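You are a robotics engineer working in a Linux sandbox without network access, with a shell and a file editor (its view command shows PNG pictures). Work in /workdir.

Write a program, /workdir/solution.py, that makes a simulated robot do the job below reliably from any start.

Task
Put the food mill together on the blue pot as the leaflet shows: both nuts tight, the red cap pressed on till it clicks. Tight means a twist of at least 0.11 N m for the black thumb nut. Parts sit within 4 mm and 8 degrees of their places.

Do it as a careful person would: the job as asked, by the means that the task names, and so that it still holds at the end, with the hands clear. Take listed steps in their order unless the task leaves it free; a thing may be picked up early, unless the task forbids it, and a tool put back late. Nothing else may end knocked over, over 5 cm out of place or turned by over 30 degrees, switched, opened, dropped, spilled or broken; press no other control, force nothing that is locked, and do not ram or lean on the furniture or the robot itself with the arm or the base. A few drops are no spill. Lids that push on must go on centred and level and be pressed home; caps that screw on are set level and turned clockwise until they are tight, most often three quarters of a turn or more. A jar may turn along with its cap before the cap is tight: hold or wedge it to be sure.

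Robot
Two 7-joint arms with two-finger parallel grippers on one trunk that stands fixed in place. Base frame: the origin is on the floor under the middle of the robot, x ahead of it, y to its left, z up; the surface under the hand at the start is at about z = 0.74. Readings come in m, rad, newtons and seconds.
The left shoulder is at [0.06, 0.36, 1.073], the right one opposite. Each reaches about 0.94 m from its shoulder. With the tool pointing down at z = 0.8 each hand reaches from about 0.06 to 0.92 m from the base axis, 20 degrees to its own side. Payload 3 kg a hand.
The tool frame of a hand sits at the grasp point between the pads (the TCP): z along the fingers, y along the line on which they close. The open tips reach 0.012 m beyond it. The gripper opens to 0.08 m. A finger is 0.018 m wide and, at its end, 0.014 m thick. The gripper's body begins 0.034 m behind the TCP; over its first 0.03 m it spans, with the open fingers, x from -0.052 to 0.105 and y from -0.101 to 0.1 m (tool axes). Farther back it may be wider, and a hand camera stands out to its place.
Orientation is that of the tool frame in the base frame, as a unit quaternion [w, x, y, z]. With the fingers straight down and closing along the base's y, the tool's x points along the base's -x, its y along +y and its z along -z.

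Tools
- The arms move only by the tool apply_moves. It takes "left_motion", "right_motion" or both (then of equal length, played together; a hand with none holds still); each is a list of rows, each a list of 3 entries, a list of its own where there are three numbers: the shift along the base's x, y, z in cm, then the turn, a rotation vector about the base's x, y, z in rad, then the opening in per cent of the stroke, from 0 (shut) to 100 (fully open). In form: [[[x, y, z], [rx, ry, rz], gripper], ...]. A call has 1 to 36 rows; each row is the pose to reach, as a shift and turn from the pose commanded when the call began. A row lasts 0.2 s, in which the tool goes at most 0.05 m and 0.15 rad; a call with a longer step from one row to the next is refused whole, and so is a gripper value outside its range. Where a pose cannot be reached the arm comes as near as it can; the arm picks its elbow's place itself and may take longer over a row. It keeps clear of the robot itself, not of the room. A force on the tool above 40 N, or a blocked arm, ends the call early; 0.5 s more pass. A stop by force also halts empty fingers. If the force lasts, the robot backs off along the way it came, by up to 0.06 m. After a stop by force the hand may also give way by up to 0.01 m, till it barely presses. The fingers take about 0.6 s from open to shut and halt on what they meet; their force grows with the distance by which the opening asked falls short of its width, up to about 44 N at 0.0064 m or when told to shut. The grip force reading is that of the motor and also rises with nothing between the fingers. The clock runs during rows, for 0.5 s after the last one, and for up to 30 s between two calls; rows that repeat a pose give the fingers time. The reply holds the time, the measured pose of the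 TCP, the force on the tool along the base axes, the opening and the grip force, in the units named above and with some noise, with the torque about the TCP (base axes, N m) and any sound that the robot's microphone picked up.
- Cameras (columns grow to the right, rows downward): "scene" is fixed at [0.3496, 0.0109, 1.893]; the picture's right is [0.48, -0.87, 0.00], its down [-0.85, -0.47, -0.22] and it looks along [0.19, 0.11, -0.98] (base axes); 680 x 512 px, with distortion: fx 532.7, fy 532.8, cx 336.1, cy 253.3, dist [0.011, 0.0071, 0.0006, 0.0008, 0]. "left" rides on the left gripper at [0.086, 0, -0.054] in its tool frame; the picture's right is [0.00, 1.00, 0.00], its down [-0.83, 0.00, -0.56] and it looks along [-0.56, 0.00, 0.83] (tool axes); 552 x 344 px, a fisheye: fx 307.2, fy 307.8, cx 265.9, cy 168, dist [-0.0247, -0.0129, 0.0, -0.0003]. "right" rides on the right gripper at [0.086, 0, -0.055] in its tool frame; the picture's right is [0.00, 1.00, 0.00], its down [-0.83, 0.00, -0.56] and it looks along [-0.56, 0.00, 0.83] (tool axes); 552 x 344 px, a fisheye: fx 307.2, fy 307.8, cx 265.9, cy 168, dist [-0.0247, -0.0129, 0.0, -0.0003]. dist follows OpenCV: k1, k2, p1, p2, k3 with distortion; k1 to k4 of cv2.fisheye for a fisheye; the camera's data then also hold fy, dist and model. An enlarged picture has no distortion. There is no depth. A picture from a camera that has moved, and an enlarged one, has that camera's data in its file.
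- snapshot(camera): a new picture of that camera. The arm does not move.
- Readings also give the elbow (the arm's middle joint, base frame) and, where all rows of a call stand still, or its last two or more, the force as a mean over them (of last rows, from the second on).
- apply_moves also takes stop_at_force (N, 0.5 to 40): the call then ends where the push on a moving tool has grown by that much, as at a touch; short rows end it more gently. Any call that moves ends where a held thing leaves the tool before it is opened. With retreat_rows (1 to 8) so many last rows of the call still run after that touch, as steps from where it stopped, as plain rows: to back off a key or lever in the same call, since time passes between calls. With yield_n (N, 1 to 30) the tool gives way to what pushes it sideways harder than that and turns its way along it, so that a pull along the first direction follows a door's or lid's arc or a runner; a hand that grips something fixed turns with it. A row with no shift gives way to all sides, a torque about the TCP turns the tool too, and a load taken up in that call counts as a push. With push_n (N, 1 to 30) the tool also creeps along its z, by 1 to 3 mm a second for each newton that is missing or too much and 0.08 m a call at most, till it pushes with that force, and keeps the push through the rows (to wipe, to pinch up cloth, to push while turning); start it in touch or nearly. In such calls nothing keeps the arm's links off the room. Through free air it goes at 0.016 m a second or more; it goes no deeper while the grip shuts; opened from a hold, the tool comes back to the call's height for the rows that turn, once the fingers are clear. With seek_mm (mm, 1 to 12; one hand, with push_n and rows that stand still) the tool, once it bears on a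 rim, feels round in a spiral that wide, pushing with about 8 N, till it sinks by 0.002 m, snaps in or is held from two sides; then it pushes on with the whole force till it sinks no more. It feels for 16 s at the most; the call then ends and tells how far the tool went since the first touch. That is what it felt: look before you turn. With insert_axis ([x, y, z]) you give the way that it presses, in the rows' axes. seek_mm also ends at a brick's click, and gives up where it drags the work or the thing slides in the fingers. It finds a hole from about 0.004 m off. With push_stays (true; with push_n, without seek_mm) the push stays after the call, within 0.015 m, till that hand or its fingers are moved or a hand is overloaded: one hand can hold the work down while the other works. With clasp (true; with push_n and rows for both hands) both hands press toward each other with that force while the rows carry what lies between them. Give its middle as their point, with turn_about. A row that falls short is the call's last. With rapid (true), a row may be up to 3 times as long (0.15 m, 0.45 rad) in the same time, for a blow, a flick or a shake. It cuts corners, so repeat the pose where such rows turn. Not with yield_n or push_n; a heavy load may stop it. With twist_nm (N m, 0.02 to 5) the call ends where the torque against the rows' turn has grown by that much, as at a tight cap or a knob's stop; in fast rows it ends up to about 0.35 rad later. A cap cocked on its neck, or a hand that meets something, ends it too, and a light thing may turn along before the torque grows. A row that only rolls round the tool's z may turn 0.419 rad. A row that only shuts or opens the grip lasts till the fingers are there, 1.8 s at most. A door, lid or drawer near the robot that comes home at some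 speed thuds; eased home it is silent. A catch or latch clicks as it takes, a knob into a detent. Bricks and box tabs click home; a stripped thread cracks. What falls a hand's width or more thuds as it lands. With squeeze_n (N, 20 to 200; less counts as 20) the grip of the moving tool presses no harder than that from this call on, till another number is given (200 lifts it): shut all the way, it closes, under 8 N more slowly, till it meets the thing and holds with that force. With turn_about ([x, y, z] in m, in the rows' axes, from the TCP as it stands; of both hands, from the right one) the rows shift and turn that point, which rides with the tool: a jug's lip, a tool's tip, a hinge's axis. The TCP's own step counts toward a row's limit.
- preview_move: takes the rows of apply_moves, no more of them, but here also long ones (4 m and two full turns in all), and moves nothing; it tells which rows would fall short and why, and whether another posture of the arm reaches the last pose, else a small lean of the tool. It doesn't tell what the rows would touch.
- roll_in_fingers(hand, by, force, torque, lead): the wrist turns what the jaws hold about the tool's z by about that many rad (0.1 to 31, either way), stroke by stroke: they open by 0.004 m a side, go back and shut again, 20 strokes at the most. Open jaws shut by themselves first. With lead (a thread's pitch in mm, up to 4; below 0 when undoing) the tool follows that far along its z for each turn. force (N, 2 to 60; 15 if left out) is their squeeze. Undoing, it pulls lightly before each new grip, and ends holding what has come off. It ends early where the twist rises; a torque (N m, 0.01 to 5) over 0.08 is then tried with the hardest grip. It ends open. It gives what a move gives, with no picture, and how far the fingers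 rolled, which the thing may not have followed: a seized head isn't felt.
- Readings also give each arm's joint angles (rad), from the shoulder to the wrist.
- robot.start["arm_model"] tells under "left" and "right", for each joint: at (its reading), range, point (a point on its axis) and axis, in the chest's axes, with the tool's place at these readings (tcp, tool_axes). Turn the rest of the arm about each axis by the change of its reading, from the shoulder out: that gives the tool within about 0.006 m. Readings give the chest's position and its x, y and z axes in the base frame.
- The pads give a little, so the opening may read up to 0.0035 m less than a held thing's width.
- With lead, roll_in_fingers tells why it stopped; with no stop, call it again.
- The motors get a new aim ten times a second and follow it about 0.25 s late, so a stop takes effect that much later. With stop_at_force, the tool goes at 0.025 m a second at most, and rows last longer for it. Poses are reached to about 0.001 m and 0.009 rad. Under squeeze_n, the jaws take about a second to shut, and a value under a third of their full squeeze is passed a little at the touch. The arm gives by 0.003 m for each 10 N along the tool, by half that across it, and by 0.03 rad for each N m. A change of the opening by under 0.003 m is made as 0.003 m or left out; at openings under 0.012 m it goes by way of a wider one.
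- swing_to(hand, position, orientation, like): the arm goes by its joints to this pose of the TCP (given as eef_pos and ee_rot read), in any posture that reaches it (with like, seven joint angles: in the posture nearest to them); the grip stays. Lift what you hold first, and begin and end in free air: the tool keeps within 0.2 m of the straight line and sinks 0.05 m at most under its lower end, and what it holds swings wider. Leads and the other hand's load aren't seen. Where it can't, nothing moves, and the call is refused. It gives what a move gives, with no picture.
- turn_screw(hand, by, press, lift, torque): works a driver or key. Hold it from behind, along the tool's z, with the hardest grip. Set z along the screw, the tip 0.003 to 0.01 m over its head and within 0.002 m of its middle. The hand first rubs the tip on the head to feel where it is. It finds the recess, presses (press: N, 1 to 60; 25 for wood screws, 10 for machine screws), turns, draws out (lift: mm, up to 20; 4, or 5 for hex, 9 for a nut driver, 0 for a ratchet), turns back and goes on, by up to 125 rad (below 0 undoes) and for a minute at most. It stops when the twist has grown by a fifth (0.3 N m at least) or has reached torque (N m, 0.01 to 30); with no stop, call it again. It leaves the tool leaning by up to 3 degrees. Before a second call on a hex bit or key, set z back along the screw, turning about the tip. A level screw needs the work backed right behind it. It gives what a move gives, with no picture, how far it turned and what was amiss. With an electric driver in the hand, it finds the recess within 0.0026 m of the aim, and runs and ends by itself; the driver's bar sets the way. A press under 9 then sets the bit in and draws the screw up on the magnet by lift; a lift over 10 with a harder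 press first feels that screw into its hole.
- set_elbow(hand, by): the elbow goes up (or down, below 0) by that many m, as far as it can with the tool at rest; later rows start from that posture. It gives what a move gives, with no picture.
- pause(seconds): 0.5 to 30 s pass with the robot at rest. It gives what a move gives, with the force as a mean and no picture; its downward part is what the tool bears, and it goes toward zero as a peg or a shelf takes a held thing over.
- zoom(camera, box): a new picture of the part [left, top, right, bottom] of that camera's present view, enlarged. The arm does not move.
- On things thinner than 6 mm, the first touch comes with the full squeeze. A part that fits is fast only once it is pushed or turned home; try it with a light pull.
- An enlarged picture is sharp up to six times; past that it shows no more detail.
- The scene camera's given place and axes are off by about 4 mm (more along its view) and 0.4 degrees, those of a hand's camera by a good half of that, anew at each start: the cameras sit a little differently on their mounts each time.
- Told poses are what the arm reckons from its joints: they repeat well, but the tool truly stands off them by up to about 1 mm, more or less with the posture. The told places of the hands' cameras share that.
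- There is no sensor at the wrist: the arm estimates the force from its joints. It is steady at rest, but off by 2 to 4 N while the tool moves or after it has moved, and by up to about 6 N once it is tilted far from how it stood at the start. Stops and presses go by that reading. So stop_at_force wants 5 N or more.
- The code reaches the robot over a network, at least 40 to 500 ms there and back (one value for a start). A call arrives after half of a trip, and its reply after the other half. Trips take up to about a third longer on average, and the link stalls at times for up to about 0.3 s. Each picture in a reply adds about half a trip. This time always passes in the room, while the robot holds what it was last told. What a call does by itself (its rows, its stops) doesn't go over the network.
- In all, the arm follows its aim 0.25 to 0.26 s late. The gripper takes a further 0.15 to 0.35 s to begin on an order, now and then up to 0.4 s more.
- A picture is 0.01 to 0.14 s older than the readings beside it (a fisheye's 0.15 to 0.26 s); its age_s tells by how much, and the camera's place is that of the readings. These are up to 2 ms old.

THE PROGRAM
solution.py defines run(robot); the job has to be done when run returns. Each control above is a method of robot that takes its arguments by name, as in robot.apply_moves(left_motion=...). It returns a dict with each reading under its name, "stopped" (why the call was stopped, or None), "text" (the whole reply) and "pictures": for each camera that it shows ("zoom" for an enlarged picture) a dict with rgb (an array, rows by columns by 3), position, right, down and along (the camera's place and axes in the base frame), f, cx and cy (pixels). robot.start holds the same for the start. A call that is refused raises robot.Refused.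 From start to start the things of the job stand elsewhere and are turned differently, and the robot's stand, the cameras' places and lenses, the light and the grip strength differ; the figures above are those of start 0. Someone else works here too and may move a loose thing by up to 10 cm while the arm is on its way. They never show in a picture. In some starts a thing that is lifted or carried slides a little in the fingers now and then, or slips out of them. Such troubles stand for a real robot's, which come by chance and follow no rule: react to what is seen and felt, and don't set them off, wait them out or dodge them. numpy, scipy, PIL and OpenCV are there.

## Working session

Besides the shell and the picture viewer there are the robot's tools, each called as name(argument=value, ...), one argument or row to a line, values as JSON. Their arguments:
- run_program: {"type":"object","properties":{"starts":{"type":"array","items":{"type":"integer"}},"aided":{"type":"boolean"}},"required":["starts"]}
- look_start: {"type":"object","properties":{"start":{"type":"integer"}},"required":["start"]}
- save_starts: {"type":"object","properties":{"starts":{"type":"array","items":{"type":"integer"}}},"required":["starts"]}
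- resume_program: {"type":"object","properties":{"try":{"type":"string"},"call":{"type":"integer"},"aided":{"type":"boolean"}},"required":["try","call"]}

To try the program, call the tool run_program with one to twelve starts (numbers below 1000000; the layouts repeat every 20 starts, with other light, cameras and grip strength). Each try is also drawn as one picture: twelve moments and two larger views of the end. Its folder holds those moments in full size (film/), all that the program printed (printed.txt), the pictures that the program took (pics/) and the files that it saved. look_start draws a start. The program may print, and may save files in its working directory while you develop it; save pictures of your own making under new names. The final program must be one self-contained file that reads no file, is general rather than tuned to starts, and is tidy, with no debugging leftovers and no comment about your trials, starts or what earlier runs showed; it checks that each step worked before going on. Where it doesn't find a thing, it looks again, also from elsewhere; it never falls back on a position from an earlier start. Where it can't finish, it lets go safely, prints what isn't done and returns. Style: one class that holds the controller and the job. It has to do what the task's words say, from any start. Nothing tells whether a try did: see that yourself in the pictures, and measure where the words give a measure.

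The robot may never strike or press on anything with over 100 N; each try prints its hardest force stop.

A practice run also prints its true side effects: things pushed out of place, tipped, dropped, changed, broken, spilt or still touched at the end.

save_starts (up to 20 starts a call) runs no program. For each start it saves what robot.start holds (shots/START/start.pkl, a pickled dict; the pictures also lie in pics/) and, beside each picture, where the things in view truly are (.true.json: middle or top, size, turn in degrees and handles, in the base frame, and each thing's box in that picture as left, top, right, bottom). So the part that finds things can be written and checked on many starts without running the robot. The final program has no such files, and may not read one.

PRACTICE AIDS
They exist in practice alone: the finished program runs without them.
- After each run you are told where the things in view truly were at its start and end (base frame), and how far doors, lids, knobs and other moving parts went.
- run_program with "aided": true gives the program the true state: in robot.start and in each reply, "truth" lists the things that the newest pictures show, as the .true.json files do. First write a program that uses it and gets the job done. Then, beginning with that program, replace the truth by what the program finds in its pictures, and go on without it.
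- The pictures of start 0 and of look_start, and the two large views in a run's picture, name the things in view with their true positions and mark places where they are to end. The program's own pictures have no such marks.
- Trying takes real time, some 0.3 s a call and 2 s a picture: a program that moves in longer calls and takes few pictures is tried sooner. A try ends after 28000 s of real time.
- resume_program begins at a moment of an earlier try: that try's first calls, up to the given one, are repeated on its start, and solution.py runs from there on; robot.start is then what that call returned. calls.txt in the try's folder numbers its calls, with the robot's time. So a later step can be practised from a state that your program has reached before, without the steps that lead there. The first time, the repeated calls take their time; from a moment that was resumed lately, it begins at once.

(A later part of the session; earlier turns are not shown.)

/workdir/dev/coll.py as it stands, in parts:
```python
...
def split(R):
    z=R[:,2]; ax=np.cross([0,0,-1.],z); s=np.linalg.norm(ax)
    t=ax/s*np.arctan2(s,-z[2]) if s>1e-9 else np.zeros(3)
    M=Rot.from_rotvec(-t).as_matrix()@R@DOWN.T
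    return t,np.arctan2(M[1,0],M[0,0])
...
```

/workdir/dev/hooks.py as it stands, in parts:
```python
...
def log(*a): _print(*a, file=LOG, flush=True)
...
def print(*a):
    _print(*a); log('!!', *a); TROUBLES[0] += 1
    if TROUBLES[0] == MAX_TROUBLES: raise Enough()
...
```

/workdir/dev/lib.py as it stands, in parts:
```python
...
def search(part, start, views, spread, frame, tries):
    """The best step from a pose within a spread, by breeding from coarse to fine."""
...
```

```bash
cd /workdir && cat > dev/nuts.py <<'EOF'
import re,sys,glob
for f in sorted(glob.glob(f'/workdir/runs/{sys.argv[1]}_start*/log.txt'),key=lambda s:int(s.split('start')[1].split('/')[0])):
    bar=nut=None; state=None; out=[]; rolled=[]
    for l in open(f):
        m=re.search(r'fit\d+ #\d+ (\w+) q=.*T.yaw (-?[\d.]+)',l)
        if m:
            if m[1]=='bar': bar=float(m[2])
            if m[1]=='nut':
                nut=float(m[2])
                if state=='after' and seen_bar:
                    out.append(f'{name} rolled {sum(rolled):.2f} {rolled[2:]} rel {((nut-bar-before+180)%360-180):.0f} mill {((bar-bar0+90)%180-90):.0f}'); state=None
            if m[1]=='bar' and state=='after': seen_bar=True
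        if l.startswith('tighten'): name=l.split('cpu=')[1].split(' ',1)[1].strip(); rolled=[]; state='before'
        m=re.search(r'fingers rolled: ([\d.]+)',l)
        if m:
            if state=='before': before=nut-bar; bar0=bar; state='after'; seen_bar=False
            rolled.append(float(m[1]))
    print(f.split('/')[-2],*out,sep='\n    ')
EOF
python3 dev/nuts.py 023
```

```text
023_start0
    nut 1 rolled 38.05 [3.648, 0.017] rel -24 mill -3
    nut 2 rolled 38.24 [3.648, 0.035] rel -25 mill -3
023_start2
    nut 1 rolled 38.07 [3.648, 0.035] rel -25 mill -3
    nut 2 rolled 38.00 [4.102, 0.035] rel -27 mill 0
023_start3
    nut 1 rolled 37.80 [3.211, 0.035] rel -26 mill 1
    nut 2 rolled 38.24 [3.648, 0.035] rel -28 mill -2
023_start5
    nut 1 rolled 38.03 [3.648, 0.0] rel -26 mill -4
    nut 1 rolled 0.04 [] rel -1 mill 0
    nut 2 rolled 37.99 [4.276, 0.035] rel -27 mill -1
023_start6
    nut 1 rolled 37.96 [3.211, 0.017] rel -24 mill -1
023_start7
    nut 1 rolled 37.80 [3.211, 0.035] rel -25 mill -1
    nut 1 rolled 0.04 [] rel -1 mill 0
    nut 1 rolled 0.04 [] rel -1 mill 0
    nut 2 rolled 38.05 [4.171, 0.017] rel -29 mill 0
023_start8
    nut 1 rolled 38.05 [3.648, 0.017] rel -27 mill -1
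    nut 2 rolled 37.89 [3.648, 0.035] rel -25 mill -3
023_start9
023_start10
    nut 1 rolled 40.04 [3.211, 0.628, 0.524, 1.117] rel -30 mill -6
    nut 1 rolled 0.04 [] rel 0 mill 0
    nut 2 rolled 37.82 [3.229, 0.035] rel -26 mill 1
023_start11
    nut 1 rolled 37.72 [3.648, 0.035] rel -25 mill -2
    nut 2 rolled 38.07 [3.648, 0.035] rel -28 mill -4
```

```bash
cd /workdir && cat > dev/ins.py <<'EOF'
import re,sys,glob
for f in sorted(glob.glob(f'/workdir/runs/{sys.argv[1]}_start*/log.txt'),key=lambda s:int(s.split('start')[1].split('/')[0])):
    out=[]; name=None; taps=None
    for l in open(f):
        if l.startswith('pick '): name=' '.join(l.split('cpu=')[1].split()[1:-1])+l.split()[-1][0].upper()
        if taps is not None and not l.startswith(' '):
            out.append(f'{name}:'+(','.join(taps) if len(taps)>1 else 'ok')); taps=None
        if l.startswith('insert'): taps=[]
        if taps is not None and 'stop_at_force' in l: taps.append(re.search(r'\[[^\]]* ([\d.]+) *\]',l)[1].split('.')[0])
        if 'ecc' in l: out.append('<'+re.sub(' +',' ',l.strip().replace('ecc',''))+'>')
        if l.startswith('set_down'): out.append(f'{name}:down')
        if l.startswith('!!'): out.append('!!'+l[3:60].strip())
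        if 'HEARD' in l: out.append(l.split('HEARD')[1].strip())
    print(f.split('/')[-2],*out)
EOF
python3 dev/ins.py 023
```

```text
023_start0 hopperL:ok discR:ok paddleL:down < [0.3 0.8]> paddleL:ok < drag [ 1.3 -0.2]> sleeveL:ok < drag [-0.5 1. ]> < after [0. 0.]> < [-0.4 0.2]> barR:ok nut 1R:ok nut 2L:ok crankR:ok capR:ok 'snap' !!end t=1110.0 calls=424 cpu=92 real=1161
023_start2 hopperL:ok discR:ok < [0.5 1.4]> paddleR:ok < drag [0.5 1.4]> sleeveR:ok < drag [-0.5 0.1]> < after [0. 0.]> < [ 0.8 -0.3]> barL:ok nut 1R:ok nut 2R:ok crankL:ok capR:ok 'snap' !!end t=954.6 calls=377 cpu=73 real=1012
023_start3 hopperL:ok !!disc: the disc slipped out of the fingers discR:ok < [0.1 1.1]> paddleL:ok < drag [-0.5 0.4]> sleeveR:ok < drag [-1.7 -1.1]> < after [0. 0.]> < [0.6 0.2]> barR:ok nut 1L:ok nut 2R:ok !!crank: the crank slipped out of the fingers crankR:ok capR:ok 'snap' !!end t=960.1 calls=403 cpu=74 real=1071
023_start5 hopperL:855,851 discR:down discL:ok < [ 0.3 -0.8]> paddleL:ok < drag [ 0.2 -0.6]> sleeveL:ok < drag [-0.9 -0.4]> < after [0. 0.]> < [1.1 0.2]> barL:ok nut 1L:ok !!nut 1: nut 1 isn't tight on the bar !!nut 2: the nut 2 is no longer where it was nut 2L:ok crankR:down crankL:ok capL:ok 'snap' !!end t=1204.5 calls=479 cpu=102 real=1258
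023_start6 hopperL:ok discR:ok < [0.5 0.6]> paddleR:ok < drag [0.4 0.7]> sleeveR:896,896,862 < drag [-0.5 0.6]> < after [0. 0.]> < [ 1.1 -1.2]> barL:893,885,883,883,883,883,883 !!bar: the bar won't go into its place barL:down < drag [ 0.5 -1.2]> < after [0. 0.]> < [ 1.4 -0.2]> barL:ok nut 1L:ok !!nut 2: the left arm fell short !!nut 2: the left arm fell short !!nut 2: the left arm fell short !!nut 2: the left arm fell short !!end t=767.0 calls=366 cpu=76 real=866
023_start7 hopperL:ok discR:ok < [-0.3 0.1]> paddleR:ok < drag [-0.1 -0.1]> sleeveR:ok < drag [-0.5 0.9]> < after [0. 0.]> < [ 0.2 -0.5]> barR:ok nut 1L:ok !!nut 1: nut 1 isn't tight on the bar !!nut 1: nut 1 isn't tight on the bar nut 2R:ok crankR:907,907,883 capR:ok 'snap' !!end t=976.0 calls=433 cpu=84 real=1074
023_start8 hopperL:ok discR:down discL:ok < [ 0.4 -0.3]> paddleL:ok < drag [-0.1 0.1]> sleeveL:ok < drag [-1.1 -0.7]> < after [0. 0.]> < [ 0.6 -0.3]> barL:ok !!nut 1: the fingers missed the nut 1 nut 1L:ok nut 2R:894,894,894,894,894,894,894 nut 2R:ok crankL:ok capL:908,898 'snap' !!end t=1028.4 calls=474 cpu=104 real=1202
023_start9 hopperL:ok discR:down discL:ok < [ 0.7 -0.1]> paddleL:ok < drag [ 0.6 -0. ]> sleeveL:ok < drag [-0.2 0.6]> < after [0. 0.]> !!bar: no hand can take the bar < after [0.4 0.1]> !!bar: no hand can take the bar < drag [ 0.5 -0.4]> < after [0. 0.]> !!bar: no hand can take the bar < after [ 0.3 -0.3]> !!bar: no hand can take the bar < after [0.5 0.1]> !!bar: no hand can take the bar !!end t=359.9 calls=252 cpu=61 real=454
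023_start10 hopperL:855,851 discR:ok < [0.6 0.6]> paddleR:ok < drag [1.1 0.5]> sleeveR:897,862 < drag [-0.1 0.6]> < after [0. 0.]> < [-0.4 0.7]> barL:ok nut 1L:ok !!nut 1: nut 1 isn't tight on the bar nut 2R:ok !!nut 2: nut 2 isn't tight on the bar !!nut 2: the hopper is nowhere to be seen !!nut 2: the hopper has come off its seat !!nut 2: the nut 2 is no longer where it was !!end t=1046.7 calls=440 cpu=93 real=1139
023_start11 hopperL:ok discR:down !!disc: the disc slipped out of the fingers discL:ok < [0. 0.8]> paddleL:ok < drag [0.1 1. ]> sleeveL:897,896,861 < drag [-0.6 -0.8]> < after [0. 0.]> < [ 0.3 -1.6]> barL:892,893,892,893,893,872 nut 1L:down nut 1L:ok nut 2L:ok crankR:down crankL:908,908,908,908,909,909,908 crankL:ok capL:ok 'snap' !!end t=1170.0 calls=520 cpu=102 real=1313
```

```bash
cd /workdir && ls && wc -l src/* && cat build.sh
```

```text
__pycache__
build.sh
dev
log.txt
old
pics
runs
shots
solution.py
src
start0
summ.py
   84 src/10_geometry.py
  199 src/20_models.py
  182 src/30_vision.py
  115 src/35_survey.py
   56 src/40_arms.py
   80 src/45_steps.py
  651 src/50_job.py
 1367 total
#!/bin/bash
# ./build.sh -> final; ./build.sh dev [extra.py] -> with logging hooks; ./build.sh lib -> only dev/lib.py
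cd /workdir
cat src/*.py > dev/lib.py
if [ "$1" = lib ]; then python3 -m py_compile dev/lib.py; exit; fi
if [ "$1" = dev ]; then cat src/*.py dev/hooks.py $2 > solution.py; else cat src/*.py > solution.py; fi
python3 -m py_compile solution.py && wc -l solution.py
```

```bash
cd /workdir && cat src/10_geometry.py src/20_models.py
```

```text
"""Put the food mill together on the blue pot, in the order of the leaflet.

Every part is found by fitting a wire model of it to the edges in the hand
cameras' pictures: on the table, again in the fingers, and once more in its
place. Poses are 4 x 4 matrices in the base frame; lengths are in metres.
"""
from types import SimpleNamespace

import cv2
import numpy as np
from scipy.spatial.transform import Rotation

MM = 0.001
DEG = np.pi / 180
UP = np.array([0.0, 0.0, 1.0])
TOOL_DOWN = np.diag([-1.0, 1.0, -1.0, 1.0])


# ---------------------------------------------------------------- geometry

def pose(position=(0, 0, 0), turn=(0, 0, 0)):
    """The pose at a position, turned by a rotation vector."""
    matrix = np.eye(4)
    matrix[:3, :3] = Rotation.from_rotvec(turn).as_matrix()
    matrix[:3, 3] = position
    return matrix


def shift(x=0.0, y=0.0, z=0.0):
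    return pose((x, y, z))


def spin(angle):
    return pose(turn=(0, 0, angle))


def pitch(angle):
    return pose(turn=(0, angle, 0))


def inverse(matrix):
    return np.linalg.inv(matrix)


def carry(matrix, points):
    return np.asarray(points) @ matrix[:3, :3].T + matrix[:3, 3]


def rotvec(matrix):
    return Rotation.from_matrix(matrix[:3, :3]).as_rotvec()


def wrap(angle, period=2 * np.pi):
    return (angle + period / 2) % period - period / 2


def length(vector):
    return np.linalg.norm(vector, axis=-1)


def tilt_of(matrix):
    return np.arccos(np.clip(matrix[2, 2], -1, 1))


def swing_and_yaw(matrix):
    """Split an orientation into a turn about the vertical and the lean that follows it."""
    axis = np.cross(UP, matrix[:3, 2])
    lean = axis / max(length(axis), 1e-9) * tilt_of(matrix)
    level = pose(turn=-lean) @ matrix
    return lean, np.arctan2(level[1, 0], level[0, 0])


def yaw_of(matrix):
    return swing_and_yaw(matrix)[1]


def levelled(matrix):
    return pose(matrix[:3, 3], (0, 0, yaw_of(matrix)))


def apart(a, b):
    """Horizontal distance between two poses."""
    return length(a[:2, 3] - b[:2, 3])


# ------------------------------------------------------------------ shapes
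# Shapes are written in millimetres, with z up from the part's foot. An edge
# sample holds a point, the edge's direction and, for the outline of a round
# wall, its signed radius (the point then lies on the axis).

def curve(points):
    points = np.asarray(points, float)
    along = np.diff(points, axis=0)
    middle = (points[1:] + points[:-1]) / 2
    return np.c_[middle * MM, along / length(along)[:, None], np.zeros(len(along))]


def line(a, b, count):
    return curve(np.linspace(a, b, count + 1))


def circle(radius, z, count, x=0.0):
    angle = np.linspace(0, 2 * np.pi, count, endpoint=False)
    cos, sin, zero = np.cos(angle), np.sin(angle), np.zeros(count)
    return np.c_[(x + radius * cos) * MM, radius * sin * MM, zero + z * MM, -sin, cos, zero, zero]


def wall(radius, z0, z1, count, x=0.0):
    axis = line((x, 0, z0), (x, 0, z1), count)
    return np.vstack([axis + [0, 0, 0, 0, 0, 0, side * radius * MM] for side in (-1, 1)])


def rectangle(x0, x1, half, z, along, across):
    """A level rectangle, left open at its corners."""
    return np.vstack([line((x0 + 1, y, z), (x1 - 1, y, z), along) for y in (-half, half)]
                     + [line((x, 1 - half, z), (x, half - 1, z), across) for x in (x0, x1)])


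def twofold(edges):
    return np.vstack([edges, edges * [-1, -1, 1, -1, -1, 1, 1]])


def ring(z0, z1, outer, inner=-99.0, x=0.0):
    """A round solid; a radius may be a pair, for its lower and its upper end."""
    return "ring", np.r_[z0, z1, np.broadcast_to(outer, 2), np.broadcast_to(inner, 2), x] * MM


def box(x0, x1, y0, y1, z0, z1):
    return "box", np.array([[x0, y0, z0], [x1, y1, z1]]) * MM


def blades(radius, high, low):
    """Two blades, each winding down from one height to the other over a third of a turn."""
    return "blades", np.array([radius, high, low]) * MM


def gap(solids, points):
    """How far points lie outside a set of solids (below zero inside)."""
    nearest = np.full(points.shape[:-1], np.inf)
    for form, size in solids:
        if form == "box":
            outside = np.maximum(size[0] - points, points - size[1]).max(-1)
        elif form == "blades":
            radius = np.hypot(points[..., 0], points[..., 1])
            turn = wrap(np.arctan2(points[..., 1], points[..., 0]) - 60 * DEG, np.pi) / (60 * DEG)
            above = points[..., 2] - np.interp(turn, (-1, 1), size[1:])
            outside = np.maximum.reduce([radius - size[0], (np.abs(turn) - 1) * radius, np.abs(above + MM) - MM])
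        else:
            z0, z1, outer0, outer1, inner0, inner1, x = size
            z = points[..., 2]
            part = np.clip((z - z0) / (z1 - z0), 0, 1)
            radius = np.hypot(points[..., 0] - x, points[..., 1])
            outside = np.maximum.reduce([z0 - z, z - z1, radius - outer0 - part * (outer1 - outer0),
                                         inner0 + part * (inner1 - inner0) - radius])
        nearest = np.minimum(nearest, outside)
    return nearest


def skin(solids, step):
    """Points spread over the surfaces of solids."""
    def steps(low, high):
        return np.linspace(low, high, int(np.ceil((high - low) / step)) + 1)

    clouds = []
    for form, size in solids:
        if form == "box":
            grid = np.stack(np.meshgrid(*map(steps, size[0], size[1])), -1).reshape(-1, 3)
            clouds.append(grid[gap([(form, size)], grid) > -1e-6])
            continue
        if form == "blades":
            radius, turn = (grid.ravel() for grid in np.meshgrid(steps(0, size[0]), np.linspace(0, 120 * DEG, 25)))
            blade = np.c_[radius * np.cos(turn), radius * np.sin(turn), np.interp(turn, (0, 120 * DEG), size[1:])]
            clouds += [blade, blade * [-1, -1, 1]]
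            continue
        z0, z1, outer0, outer1, inner0, inner1, x = size
        for z in steps(z0, z1):
            outer, inner = (np.interp(z, (z0, z1), ends) for ends in ((outer0, outer1), (inner0, inner1)))
            for radius in steps(max(inner, 0), outer) if z == z1 else [outer]:
                angle = steps(0, 2 * np.pi * radius) / max(radius, 1e-9)
                clouds.append(np.c_[x + radius * np.cos(angle), radius * np.sin(angle), np.full(len(angle), z)])
    return np.vstack(clouds)


def shape(edges, solids, period=0.0, step=4 * MM):
    """Edges to fit, and solids that hide them and take up room.

    The shape looks the same after a turn by period about z (0: after any turn).
    """
    cloud = skin(solids, step)
    low, high = cloud.min(0), cloud.max(0)
    middle = (low + high) / 2
    return SimpleNamespace(edges=np.vstack(edges), groups=edges, solids=solids, cloud=cloud, period=period,
                           middle=middle, height=high[2], radius=length(cloud - middle).max())


def blade_edges():
    turn = np.linspace(0, 120 * DEG, 25)
    rim = np.c_[45.2 * np.cos(turn), 45.2 * np.sin(turn), np.linspace(22.0, 2.2, 25)]
    spokes = [line(end * [0.3, 0.3, 1], end, 10) for end in (rim[0], rim[-1])]
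    return [twofold(edge) for edge in [curve(rim)] + spokes]


def knurl(z):
    turn = np.linspace(0, 2 * np.pi, 73)
    radius = 11.35 + 0.43 * np.cos(12 * turn)
    return curve(np.c_[radius * np.cos(turn), radius * np.sin(turn), np.full(73, z)])


SHAPES = {
    "pot": shape(
        [circle(75, 80, 72), circle(72, 80, 72), wall(75, 10, 76, 10)],
        [ring(0, 80, 75, 72), ring(0, 3, 75)]),
    "hopper": shape(
        [circle(86.6, 60.2, 72), circle(83.5, 60.2, 72), circle(43.1, 3, 36),
         twofold(line((112, -12, 59.6), (112, 12, 59.6), 6)),
         twofold(np.vstack([line((90, y, 59.6), (110, y, 59.6), 5) for y in (-13.8, 13.8)])),
         twofold(wall(3, 62, 79, 6, x=98.1))],
        [ring(3, 60, (53, 86.6), (50, 83.5)), ring(0, 3, 53, 43.1), ring(20, 23, 80, 62),
         box(86, 111.8, -13.6, 13.6, 50, 59.6), box(-111.8, -86, -13.6, 13.6, 50, 59.6),
         ring(60, 81, 3, x=98.1), ring(60, 81, 3, x=-98.1)], np.pi),
    "disc": shape(
        [circle(48.5, 3, 72), circle(9, 18, 28), circle(3.45, 18, 20), wall(9, 6, 17, 4)],
        [ring(0, 3, 48.5), ring(3, 18, 9, 3.45)]),
    "paddle": shape(
        blade_edges() + [circle(12.5, 24, 24), wall(12.5, 14, 23, 3), wall(5, 26, 61, 14), wall(3, 75, 84, 6),
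                         circle(2, 86.2, 10),
                         twofold(np.vstack([line((3.55, y, 63), (3.55, y, 72), 4) for y in (-3.55, 3.55)]))],
        [ring(0, 13, 3), ring(13, 24, 12.5), ring(24, 62, 5), box(-3.55, 3.55, -3.55, 3.55, 62, 74),
         ring(74, 86, 3), blades(45, 21.8, 2)], np.pi),
    "sleeve": shape(
        [circle(10, 28, 36), circle(5.5, 28, 24), wall(10, 2, 26, 10), circle(10, 0, 24), circle(5.5, 0, 16)],
        [ring(0, 28, 10, 5.5)]),
    "bar": shape(
        [rectangle(-112, 112, 11, 8, 44, 6), circle(5.55, 8, 20), twofold(circle(3.5, 8, 14, x=98.1))],
        [box(-112, 112, -11, 11, 0, 8)], np.pi),
    "stud": shape(
        [wall(3, 1, 10.5, 10), circle(2.1, 13, 16), circle(3, 0.1, 16)],
        [ring(0, 11, 3), ring(11, 13, (3, 2.1))]),
    "nut": shape(
        [knurl(16), circle(3.3, 16, 20), wall(11.9, 5, 15, 8), knurl(4.5)[::2],
         circle(8, 0, 28), wall(8, 0.5, 4, 2), circle(3.3, 0, 20)],
        [ring(4.5, 16, 11.2, 3.3), ring(0, 4.5, 8, 3.3)], 30 * DEG),
    "crank": shape(
        [rectangle(-9.75, 9.75, 9.75, 12, 7, 7), rectangle(-4, 4, 4, 12, 5, 5),
         rectangle(-9.75, 9.75, 9.75, 0.4, 5, 5),
         np.vstack([line((12, y, 7.2), (58, y, 7.2), 12) for y in (-7.75, 7.75)]),
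         np.vstack([line((12, y, 1.6), (58, y, 1.6), 8) for y in (-7.75, 7.75)]),
         wall(11.85, 28, 41, 6, x=55.7), circle(11.5, 43.3, 24, x=55.7)],
        [box(-9.75, 9.75, -9.75, 9.75, 0, 12), box(9.75, 64, -7.7, 7.7, 1.6, 7.2),
         ring(7, 26, (5, 11.5), x=55.7), ring(26, 43.3, 11.4, x=55.7), ring(43.3, 46, (11, 7), x=55.7)], 2 * np.pi),
    "cap": shape(
        [circle(10, 14.8, 36), wall(10, 1, 14, 8), circle(10, 0, 28)],
        [ring(0, 14.8, 10), ring(14.8, 18, (10, 2))]),
    "bush": shape(
        [circle(9, 16, 28), circle(3.5, 16, 20)],
        [ring(0, 16, 9, 3.5)]),
    "leaflet": shape(
        [line((1, -205, 2), (1, 205, 2), 30)] + [line((6, y, 6), (62, y, 86), 20) for y in (-210, 210)],
        [box(0.7 * z, 0.7 * z + 12, -210, 210, z, z + 12) for z in range(0, 265, 12)], 2 * np.pi, 12 * MM),
}


def finger_shape(opening):
    """The edges of both finger tips in the tool frame, to find the camera's mount by."""
    ends = [((8.0, 1.5, 10.4), (8.05, 8.7, 10.5)), ((8.3, 9.9, 10.3), (8.3, 13.6, 10.3)),
            ((8.9, 9.45, 9.6), (9.1, 9.35, -5.0)), ((8.95, 1.7, -5.4), (9.05, 8.6, -5.5)),
            ((-8.15, 0.7, -5.6), (-8.0, 7.2, -5.85)), ((8.0, 8.0, -5.9), (-7.4, 8.0, -5.9)),
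            ((8.85, 14.3, 9.2), (8.9, 14.4, -5.0))]
    edges = np.vstack([line(a, b, int(length(np.subtract(a, b)))) for a, b in ends]) + [0, opening / 2, 0, 0, 0, 0, 0]
    edges = np.vstack([edges, edges * [1, -1, 1, 1, -1, 1, 1]])
    return SimpleNamespace(edges=edges, solids=[], cloud=edges[:, :3], middle=np.zeros(3), radius=0.01)


def finger_solids(opening):
    inner, solids = opening / MM / 2, []
    for y0, y1, z0, z1 in ((0, 15, -6.5, 12), (8, 21, -15, -6.5), (12, 27, -26, -15), (10, 27, -34, -26)):
        solids += [box(-9.5, 9.5, inner + y0, inner + y1, z0, z1), box(-9.5, 9.5, -inner - y1, -inner - y0, z0, z1)]
    return solids


HAND_BODY = [box(-40, 40, -108, 108, -125, -34), box(-58, 111, -34, 34, -125, -34), ring(-260, -100, 60)]
HAND_CORNERS = np.array([(x, side * y, -34) for x, y in ((-52, 28), (105, 28), (-34, 102), (34, 102))
                         for side in (-1, 1)]) * MM
```

```bash
cd /workdir && cat src/30_vision.py src/35_survey.py
```

```text
# ------------------------------------------------------------------ vision
# A view holds a picture, the camera's pose (x right, y down, z along), its
# lens, and what may stand in the way: pairs of solids and their pose.

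def told_camera(picture):
    axes = np.array([picture["right"], picture["down"], picture["along"]]).T
    return pose(picture["position"], Rotation.from_matrix(axes).as_rotvec())


def make_view(picture, camera, blockers=()):
    tone = np.log(picture["rgb"].astype(np.float32) + 20)
    return SimpleNamespace(rgb=picture["rgb"], tone=tone, camera=camera, f=picture["f"],
                           centre=np.array([picture["cx"], picture["cy"]]), blockers=list(blockers), fields={})


def fisheye_pixels(lens, points):
    """Pixels of points given in a hand camera's frame."""
    off_axis = np.hypot(points[..., 0], points[..., 1]) + 1e-12
    angle = np.arctan2(off_axis, points[..., 2])
    scale = angle * np.polyval(list(lens["dist"][::-1]) + [1], angle ** 2) / off_axis
    return np.stack([lens["f"] * scale * points[..., 0] + lens["cx"],
                     lens["fy"] * scale * points[..., 1] + lens["cy"]], -1)


def edge_field(tone, faint=0.02):
    """Edge direction as a doubled angle; its size goes toward 1 on a clear edge."""
    tone = cv2.GaussianBlur(tone, (0, 0), 1.0)
    gx, gy = (cv2.Sobel(tone, cv2.CV_32F, *order, scale=0.125) for order in ((1, 0), (0, 1)))
    xx, yy, xy = (gx * gx).mean(-1), (gy * gy).mean(-1), (gx * gy).mean(-1)
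    return np.stack([xx - yy, 2 * xy], -1) / (xx + yy + faint ** 2)[..., None]


def project(edges, poses, view):
    """Pixels and normals of edge samples, for each of several poses."""
    local = (inverse(view.camera) @ poses).astype(np.float32 if len(poses) > 9 else float)
    turn, edges = local[:, :3, :3].transpose(0, 2, 1), edges.astype(local.dtype)
    points = edges[:, :3] @ turn + local[:, None, :3, 3]
    along = edges[:, 3:6] @ turn
    across = np.cross(along, points)
    walls = edges[:, 6] != 0
    if walls.any():
        radius, side = edges[walls, 6], across[:, walls]
        points[:, walls] += side * (radius / np.sqrt(np.maximum((side ** 2).sum(-1) - radius ** 2, 1e-6)))[..., None]
        across[:, walls] = np.cross(along[:, walls], points[:, walls])
    pixels = points[..., :2] / np.maximum(points[..., 2:], 1e-3) * view.f + view.centre.astype(local.dtype)
    return pixels, across[..., :2] / (np.hypot(across[..., :1], across[..., 1:2]) + 1e-12)


def visible(part, at, view):
    """Which edge samples are in the picture and not hidden."""
    eye = view.camera[:3, 3]
    points, along = carry(at, part.edges[:, :3]), part.edges[:, 3:6] @ at[:3, :3].T
    side = np.cross(along, points - eye)
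    squarely = length(side) / length(points - eye)
    points = points + side / (length(side)[:, None] + 1e-9) * part.edges[:, 6:] * 1.06
    toward = (eye - points) / length(eye - points)[:, None]
    steps = np.r_[np.arange(0.7, 12, 1.0), np.arange(12, 60, 2.0), np.arange(60, 200, 3.0)] * MM
    rays = points[:, None] + toward[:, None] * steps[:, None]
    seen = (squarely > 0.2) & (gap(part.solids, carry(inverse(at), rays)).min(1) > -0.1 * MM)
    rays = rays[:, steps < length(eye - points).max()].astype(np.float32)
    for solids, place in view.blockers:
        seen[seen] = gap(solids, carry(inverse(place), rays[seen])).min(1, initial=1.0) > -0.1 * MM
    pixels = project(part.edges, at[None], view)[0][0]
    return seen & (pixels > 3).all(1) & (pixels < np.array(view.rgb.shape[1::-1]) - 4).all(1)


def moved(poses, steps, frame):
    """Poses after small steps (shift, turn) along the axes of a frame and about its origin."""
    change = np.tile(np.eye(4), (len(steps), 1, 1))
    change[:, :3, :3] = Rotation.from_rotvec(steps[:, 3:]).as_matrix()
    change[:, :3, 3] = steps[:, :3]
    return frame @ change @ inverse(frame) @ poses


def agreement(edges, poses, view, grain):
    """Summed agreement of edge samples with the picture at a grain in metres, per pose."""
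    distance = length(poses[0, :3, 3] - view.camera[:3, 3])
    shrink = 2 ** max(0, round(2 * np.log2(grain * view.f / distance)) / 2)
    if shrink not in view.fields:
        small = cv2.resize(view.tone, None, fx=1 / shrink, fy=1 / shrink, interpolation=cv2.INTER_AREA)
        view.fields[shrink] = np.pad(edge_field(small), ((1, 1), (1, 1), (0, 0)))
    field, sums = view.fields[shrink], []
    for start in range(0, len(poses), 2000):
        pixels, normals = project(edges, poses[start:start + 2000], view)
        index = np.clip((pixels + 0.5) / shrink + 1, 0, np.array(field.shape[1::-1]) - 1).astype(np.int32)
        found = field.reshape(-1, 2)[index[..., 1] * field.shape[1] + index[..., 0]]
        nx, ny = normals[..., 0], normals[..., 1]
        match = np.maximum(found[..., 0] * (nx * nx - ny * ny) + found[..., 1] * 2 * nx * ny, 0)
        sums.append((match ** 3).sum(1))
    return np.concatenate(sums)


def search(part, start, views, spread, frame, tries):
    """The best step from a pose within a spread, by breeding from coarse to fine."""
    random = np.random.default_rng(0)
    lever = np.r_[1, 1, 1, np.full(3, length(carry(inverse(frame) @ start, part.cloud)).max())]
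    grain = np.clip((spread * lever).max() / 6, 0.2 * MM, part.radius / 18)
    steps = random.uniform(-1, 1, (tries, 6)) * spread
    steps[0] = 0
    best = steps[0]
    for generation in range(9):
        if generation % 3 == 0:
            loose = generation == 0 and spread[3:].max() > 20 * DEG
            seen = [visible(part, moved(start, best[None], frame)[0], view) | loose for view in views]
        poses = moved(start, steps, frame)
        thin = 1 + len(steps) // 5000
        score = sum(agreement(part.edges[shown][::thin], poses, view, grain) for view, shown in zip(views, seen))
        parents = steps[np.argsort(-score)[:max(12, len(steps) // (20 if generation < 2 else 10))]]
        best = parents[0]
        count = max(300, len(steps) // 2)
        jitter = random.normal(size=(count, 6)) * np.minimum(grain * 1.2 / lever, spread / 2)
        steps = np.vstack([parents, np.clip(parents[random.integers(len(parents), size=count)] + jitter, -spread, spread)])
        if generation >= 2:
            grain = max(grain * 0.72, 0.12 * MM)
    return best


def nearest_edges(view, pixels, normals, reach):
    """Along each normal, the offset of the likeliest edge and its contrast."""
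    offsets = np.arange(-reach - 1.5, reach + 1.6, 0.5)
    profile = 0
    for slide in (-2, -1, 0, 1, 2):
        spots = (pixels + slide * normals[:, ::-1] * [1, -1])[:, None] + offsets[:, None] * normals[:, None]
        spots = spots.astype(np.float32)
        profile = profile + cv2.remap(view.rgb.astype(np.float32), spots[..., 0], spots[..., 1], cv2.INTER_LINEAR,
                                      borderMode=cv2.BORDER_REPLICATE) / 5
    slope = length(profile[:, 4:] - profile[:, :-4])
    contrast = slope / length(profile[:, 4:] + profile[:, :-4] + 40) * 2
    offsets = offsets[3:-3]
    before, here, after = slope[:, :-2], slope[:, 1:-1], slope[:, 2:]
    peaks = (here >= before) & (here > after)
    merit = peaks * np.minimum(contrast[:, 1:-1], 0.15) * np.exp(-(offsets / reach) ** 2)
    row, pick = np.arange(len(pixels)), merit.argmax(1)
    bend = np.minimum((before - 2 * here + after)[row, pick], -1e-6)
    return offsets[pick] + 0.25 * (before - after)[row, pick] / bend, (peaks * contrast[:, 1:-1])[row, pick]


def fit(part, start, views, spread, frame=None, tries=1500):
    """Fit a part's pose to views; returns it with the share of its edges that were found.

    The spread bounds the shift and turn from start, along the axes of the frame
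    (by default the base's axes, at the part's middle).
    """
    spread = np.maximum(np.asarray(spread, float), 1e-7)
    frame = pose(carry(start, part.middle)) if frame is None else frame
    step = search(part, start, views, spread, frame, tries) if tries else np.zeros(6)
    probes = np.vstack([np.zeros(6), np.eye(6) * 1e-5])
    found = []
    for turn, reach in enumerate((5, 4, 3, 2.5, 2.5, 2.5)):
        poses = moved(start, step + probes, frame)
        if turn in (0, 3):
            seen = [part.edges[visible(part, poses[0], view)] for view in views]
        normal, target, found = np.diag(spread ** -2), -step / spread ** 2, []
        for view, edges in zip(views, seen):
            if len(edges) < 8:
                continue
            pixels, normals = project(edges, poses, view)
            offset, contrast = nearest_edges(view, pixels[0], normals[0], reach)
            slope = ((pixels[1:] - pixels[0]) * normals[0]).sum(-1).T / 1e-5
            weight = contrast ** 2 / (contrast ** 2 + 0.05 ** 2) / (1 + (offset / (0.3 * reach)) ** 2) ** 2 / 4
            normal = normal + slope.T @ (slope * weight[:, None])
            target = target + slope.T @ (weight * offset)
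            found.extend((np.abs(offset) < 1.3) & (contrast > 0.03))
        step = step + np.linalg.solve(normal, target)
    return moved(start, step[None], frame)[0], (np.mean(found) if len(found) >= 20 else 0.0)


def looks_like(kind, at, view):
    """Tell the small round parts apart by their colour."""
    if kind not in ("nut", "cap", "sleeve"):
        return True
    part = SHAPES[kind]
    points = carry(inverse(view.camera), carry(at, part.middle))
    middle, size = points[:2] / points[2] * view.f + view.centre, 10 * MM / points[2] * view.f
    rows, columns = np.indices(view.rgb.shape[:2])[:, ::4, ::4]
    radius, colours = np.hypot(columns - middle[0], rows - middle[1]) / size, view.rgb[::4, ::4]
    if not (radius < 0.8).any():
        return False
    own, around = (np.median(colours[zone], 0) + 1.0 for zone in (radius < 0.8, radius > 1.7))
    red, dark = own[0] * own[2] > 1.6 * own[1] ** 2, own[1] < 0.62 * around[1]
    return {"cap": red, "nut": dark and not red, "sleeve": not red and own[2] > 0.62 * around[2]}[kind]


# --------------------------------------------------------------- table map
# Wide pictures are laid flat on planes at several heights and averaged. What
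# truly lies at a height agrees between the pictures; prints and shadows fade.

TABLE = 0.74
BOARD = 8 * MM
CELL = 2 * MM
BINS = 8
TINTS = {"nut": (-0.33, -0.33, -0.33), "cap": (1.0, -1.0, 0.0), "sleeve": (-0.5, 0.0, 1.5)}


def table_map(shots, low, high):
    """Edge directions and tints of a region; shots are pairs of a picture and its camera."""
    x, y = np.meshgrid(np.arange(low[0], high[0], CELL), np.arange(low[1], high[1], CELL))
    grid = np.stack([x, y, np.full(x.shape, TABLE)], -1)
    angles = np.arange(BINS) * 2 * np.pi / BINS
    sheets = []
    for picture, camera in shots:
        pixels = fisheye_pixels(picture, carry(inverse(camera), grid)).astype(np.float32)
        clear = (picture["rgb"].shape[1] - 2, picture["cy"] + 0.22 * picture["f"])
        valid = (pixels > 1).all(-1) & (pixels < clear).all(-1)
        valid &= length(grid[..., :2] - camera[:2, 3]) < camera[2, 3] - TABLE
        sharp = 0.4 * CELL * picture["f"] / (camera[2, 3] - TABLE)
        rgb = cv2.remap(cv2.GaussianBlur(picture["rgb"], (0, 0), sharp), pixels[..., 0], pixels[..., 1],
                        cv2.INTER_LINEAR, borderMode=cv2.BORDER_REPLICATE)
        tone = np.log(rgb.astype(np.float32) + 8)
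        edges = np.maximum(edge_field(tone) @ np.float32([np.cos(angles), np.sin(angles)]), 0) ** 3
        tints = (tone - np.log(cv2.medianBlur(rgb, 31).astype(np.float32) + 8)) @ np.float32([*TINTS.values()]).T
        layers = np.dstack([edges, np.clip(tints, 0, 1), np.ones(x.shape)]) * valid[..., None] * 255
        sheets.append((layers.astype(np.uint8), camera[:3, 3]))
    return SimpleNamespace(sheets=sheets, low=np.array(low), size=x.shape, planes={})


def plane(table, height):
    """The averaged layers at a height over the table."""
    key = round(height / (4 * MM))
    if key not in table.planes:
        total = 0
        for layers, eye in table.sheets:
            scale = 1 - key * 4 * MM / (eye[2] - TABLE)
            warp = np.c_[np.eye(2) * scale, (eye[:2] - table.low) / CELL * (1 - scale)]
            total = total + cv2.warpAffine(layers, warp, table.size[::-1]).astype(np.uint16)
        mean = total[..., :-1] * np.float32(255) / (total[..., -1:] + np.float32(150))
        table.planes[key] = np.ascontiguousarray(mean.astype(np.uint8).transpose(2, 0, 1))
    return table.planes[key]


def peaks(table, score, count):
    """Places of the highest peaks of a score map, with their cells."""
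    rows, columns = np.nonzero((score == cv2.dilate(score, np.ones((15, 15), np.uint8))) & (score > 0))
    order = np.argsort(-score[rows, columns])[:count]
    return [(table.low + CELL * np.array([columns[i], rows[i]]), (rows[i], columns[i])) for i in order]


def rest_poses(kind):
    """The ways in which a part commonly stands, relative to the table under it."""
    if kind == "leaflet":
        return [spin(turn) for turn in np.arange(-30, 31, 1.0) * DEG]
    part = SHAPES[kind]
    stances = [shift(z=z) for z in (0, BOARD)]
    if kind == "hopper":
        stances += [shift(z=60 * MM)]
    if kind == "paddle":
        stances += [shift(z=11 * MM)] + [
            pose((0, 0, z * MM), side * lean * DEG * np.array([np.cos(axis * DEG), np.sin(axis * DEG), 0]))
            for lean, axis, z in ((12, 118, 2), (19, 97, 6), (24, 107, 6)) for side in (-1, 1)]
    step = (7 if kind == "paddle" else 5) * MM / part.radius
    return [spin(turn) @ stance for turn in np.arange(0, part.period or step, step) for stance in stances]


def outline_matches(table, kind, count=6):
    """The likeliest poses of a part, each with its score; every stretch of its outline counts."""
    edges = SHAPES[kind].edges
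    edges = edges[(edges[:, 6] == 0) & (np.abs(edges[:, 5]) < 0.9) & (edges[:, 2] > 0.5 * MM)]
    edges = edges[np.linspace(0, len(edges) - 1, 72).astype(int)]
    stances = rest_poses(kind)
    rows, columns = table.size
    best, which = np.zeros(table.size, np.float32), np.zeros(table.size, int)
    for number, stance in enumerate(stances):
        points, along = carry(stance, edges[:, :3]), edges[:, 3:6] @ stance[:3, :3].T
        bins = np.round((np.arctan2(along[:, 1], along[:, 0]) / np.pi + 0.5) * BINS).astype(int) % BINS
        sums = np.full((8, rows, columns), 40, np.uint16)
        for i, (x, y) in enumerate(np.round(points[:, :2] / CELL).astype(int)):
            if abs(x) < columns and abs(y) < rows:
                source = plane(table, points[i, 2])[bins[i], max(y, 0):rows + min(y, 0), max(x, 0):columns + min(x, 0)]
                sums[i // 9, max(-y, 0):rows + min(-y, 0), max(-x, 0):columns + min(-x, 0)] += source
        product = sums.prod(0, dtype=np.float32)
        which[product > best] = number
        best = np.maximum(best, product)
    score = best ** (1 / 8) / (255 * 9)
    return [(score[cell], shift(*place, TABLE) @ stances[which[cell]]) for place, cell in peaks(table, score, count)]


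def tint_matches(table, kind, count=25):
    """The likeliest places of a small part, each with its score."""
    height = BOARD / 2 + 0.7 * SHAPES[kind].height
    layer = plane(table, height)[BINS + list(TINTS).index(kind)].astype(np.float32) / 255
    around = np.max([np.roll(cv2.blur(layer, (5, 5)), (round(11 * np.cos(turn)), round(11 * np.sin(turn))), (0, 1))
                     for turn in np.arange(12) * 30 * DEG], 0)
    score = cv2.GaussianBlur(layer, (0, 0), 2.5) - 0.6 * around
    return [(score[cell], shift(*place, TABLE + BOARD / 2)) for place, cell in peaks(table, score, count)]


def free_spots(table, places, earlier):
    """Flat, empty spots amid the things, each with the radius of its room."""
    outline = np.array([*places, *(spot for spot, _ in earlier)])
    inside = np.zeros(table.size, np.uint8)
    cv2.fillConvexPoly(inside, cv2.convexHull(((outline - table.low) / CELL).astype(np.int32)), 1)
    busy = np.maximum(plane(table, 0)[:BINS].max(0), plane(table, BOARD)[:BINS].max(0)) > 60
    room = cv2.distanceTransform((~busy).astype(np.uint8), cv2.DIST_L2, 5) * CELL * inside
    rows, columns = np.nonzero(room[::10, ::10] > 25 * MM)
    return [(table.low + CELL * 10 * np.array([column, row]), room[10 * row, 10 * column])
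            for row, column in zip(rows, columns)]
```

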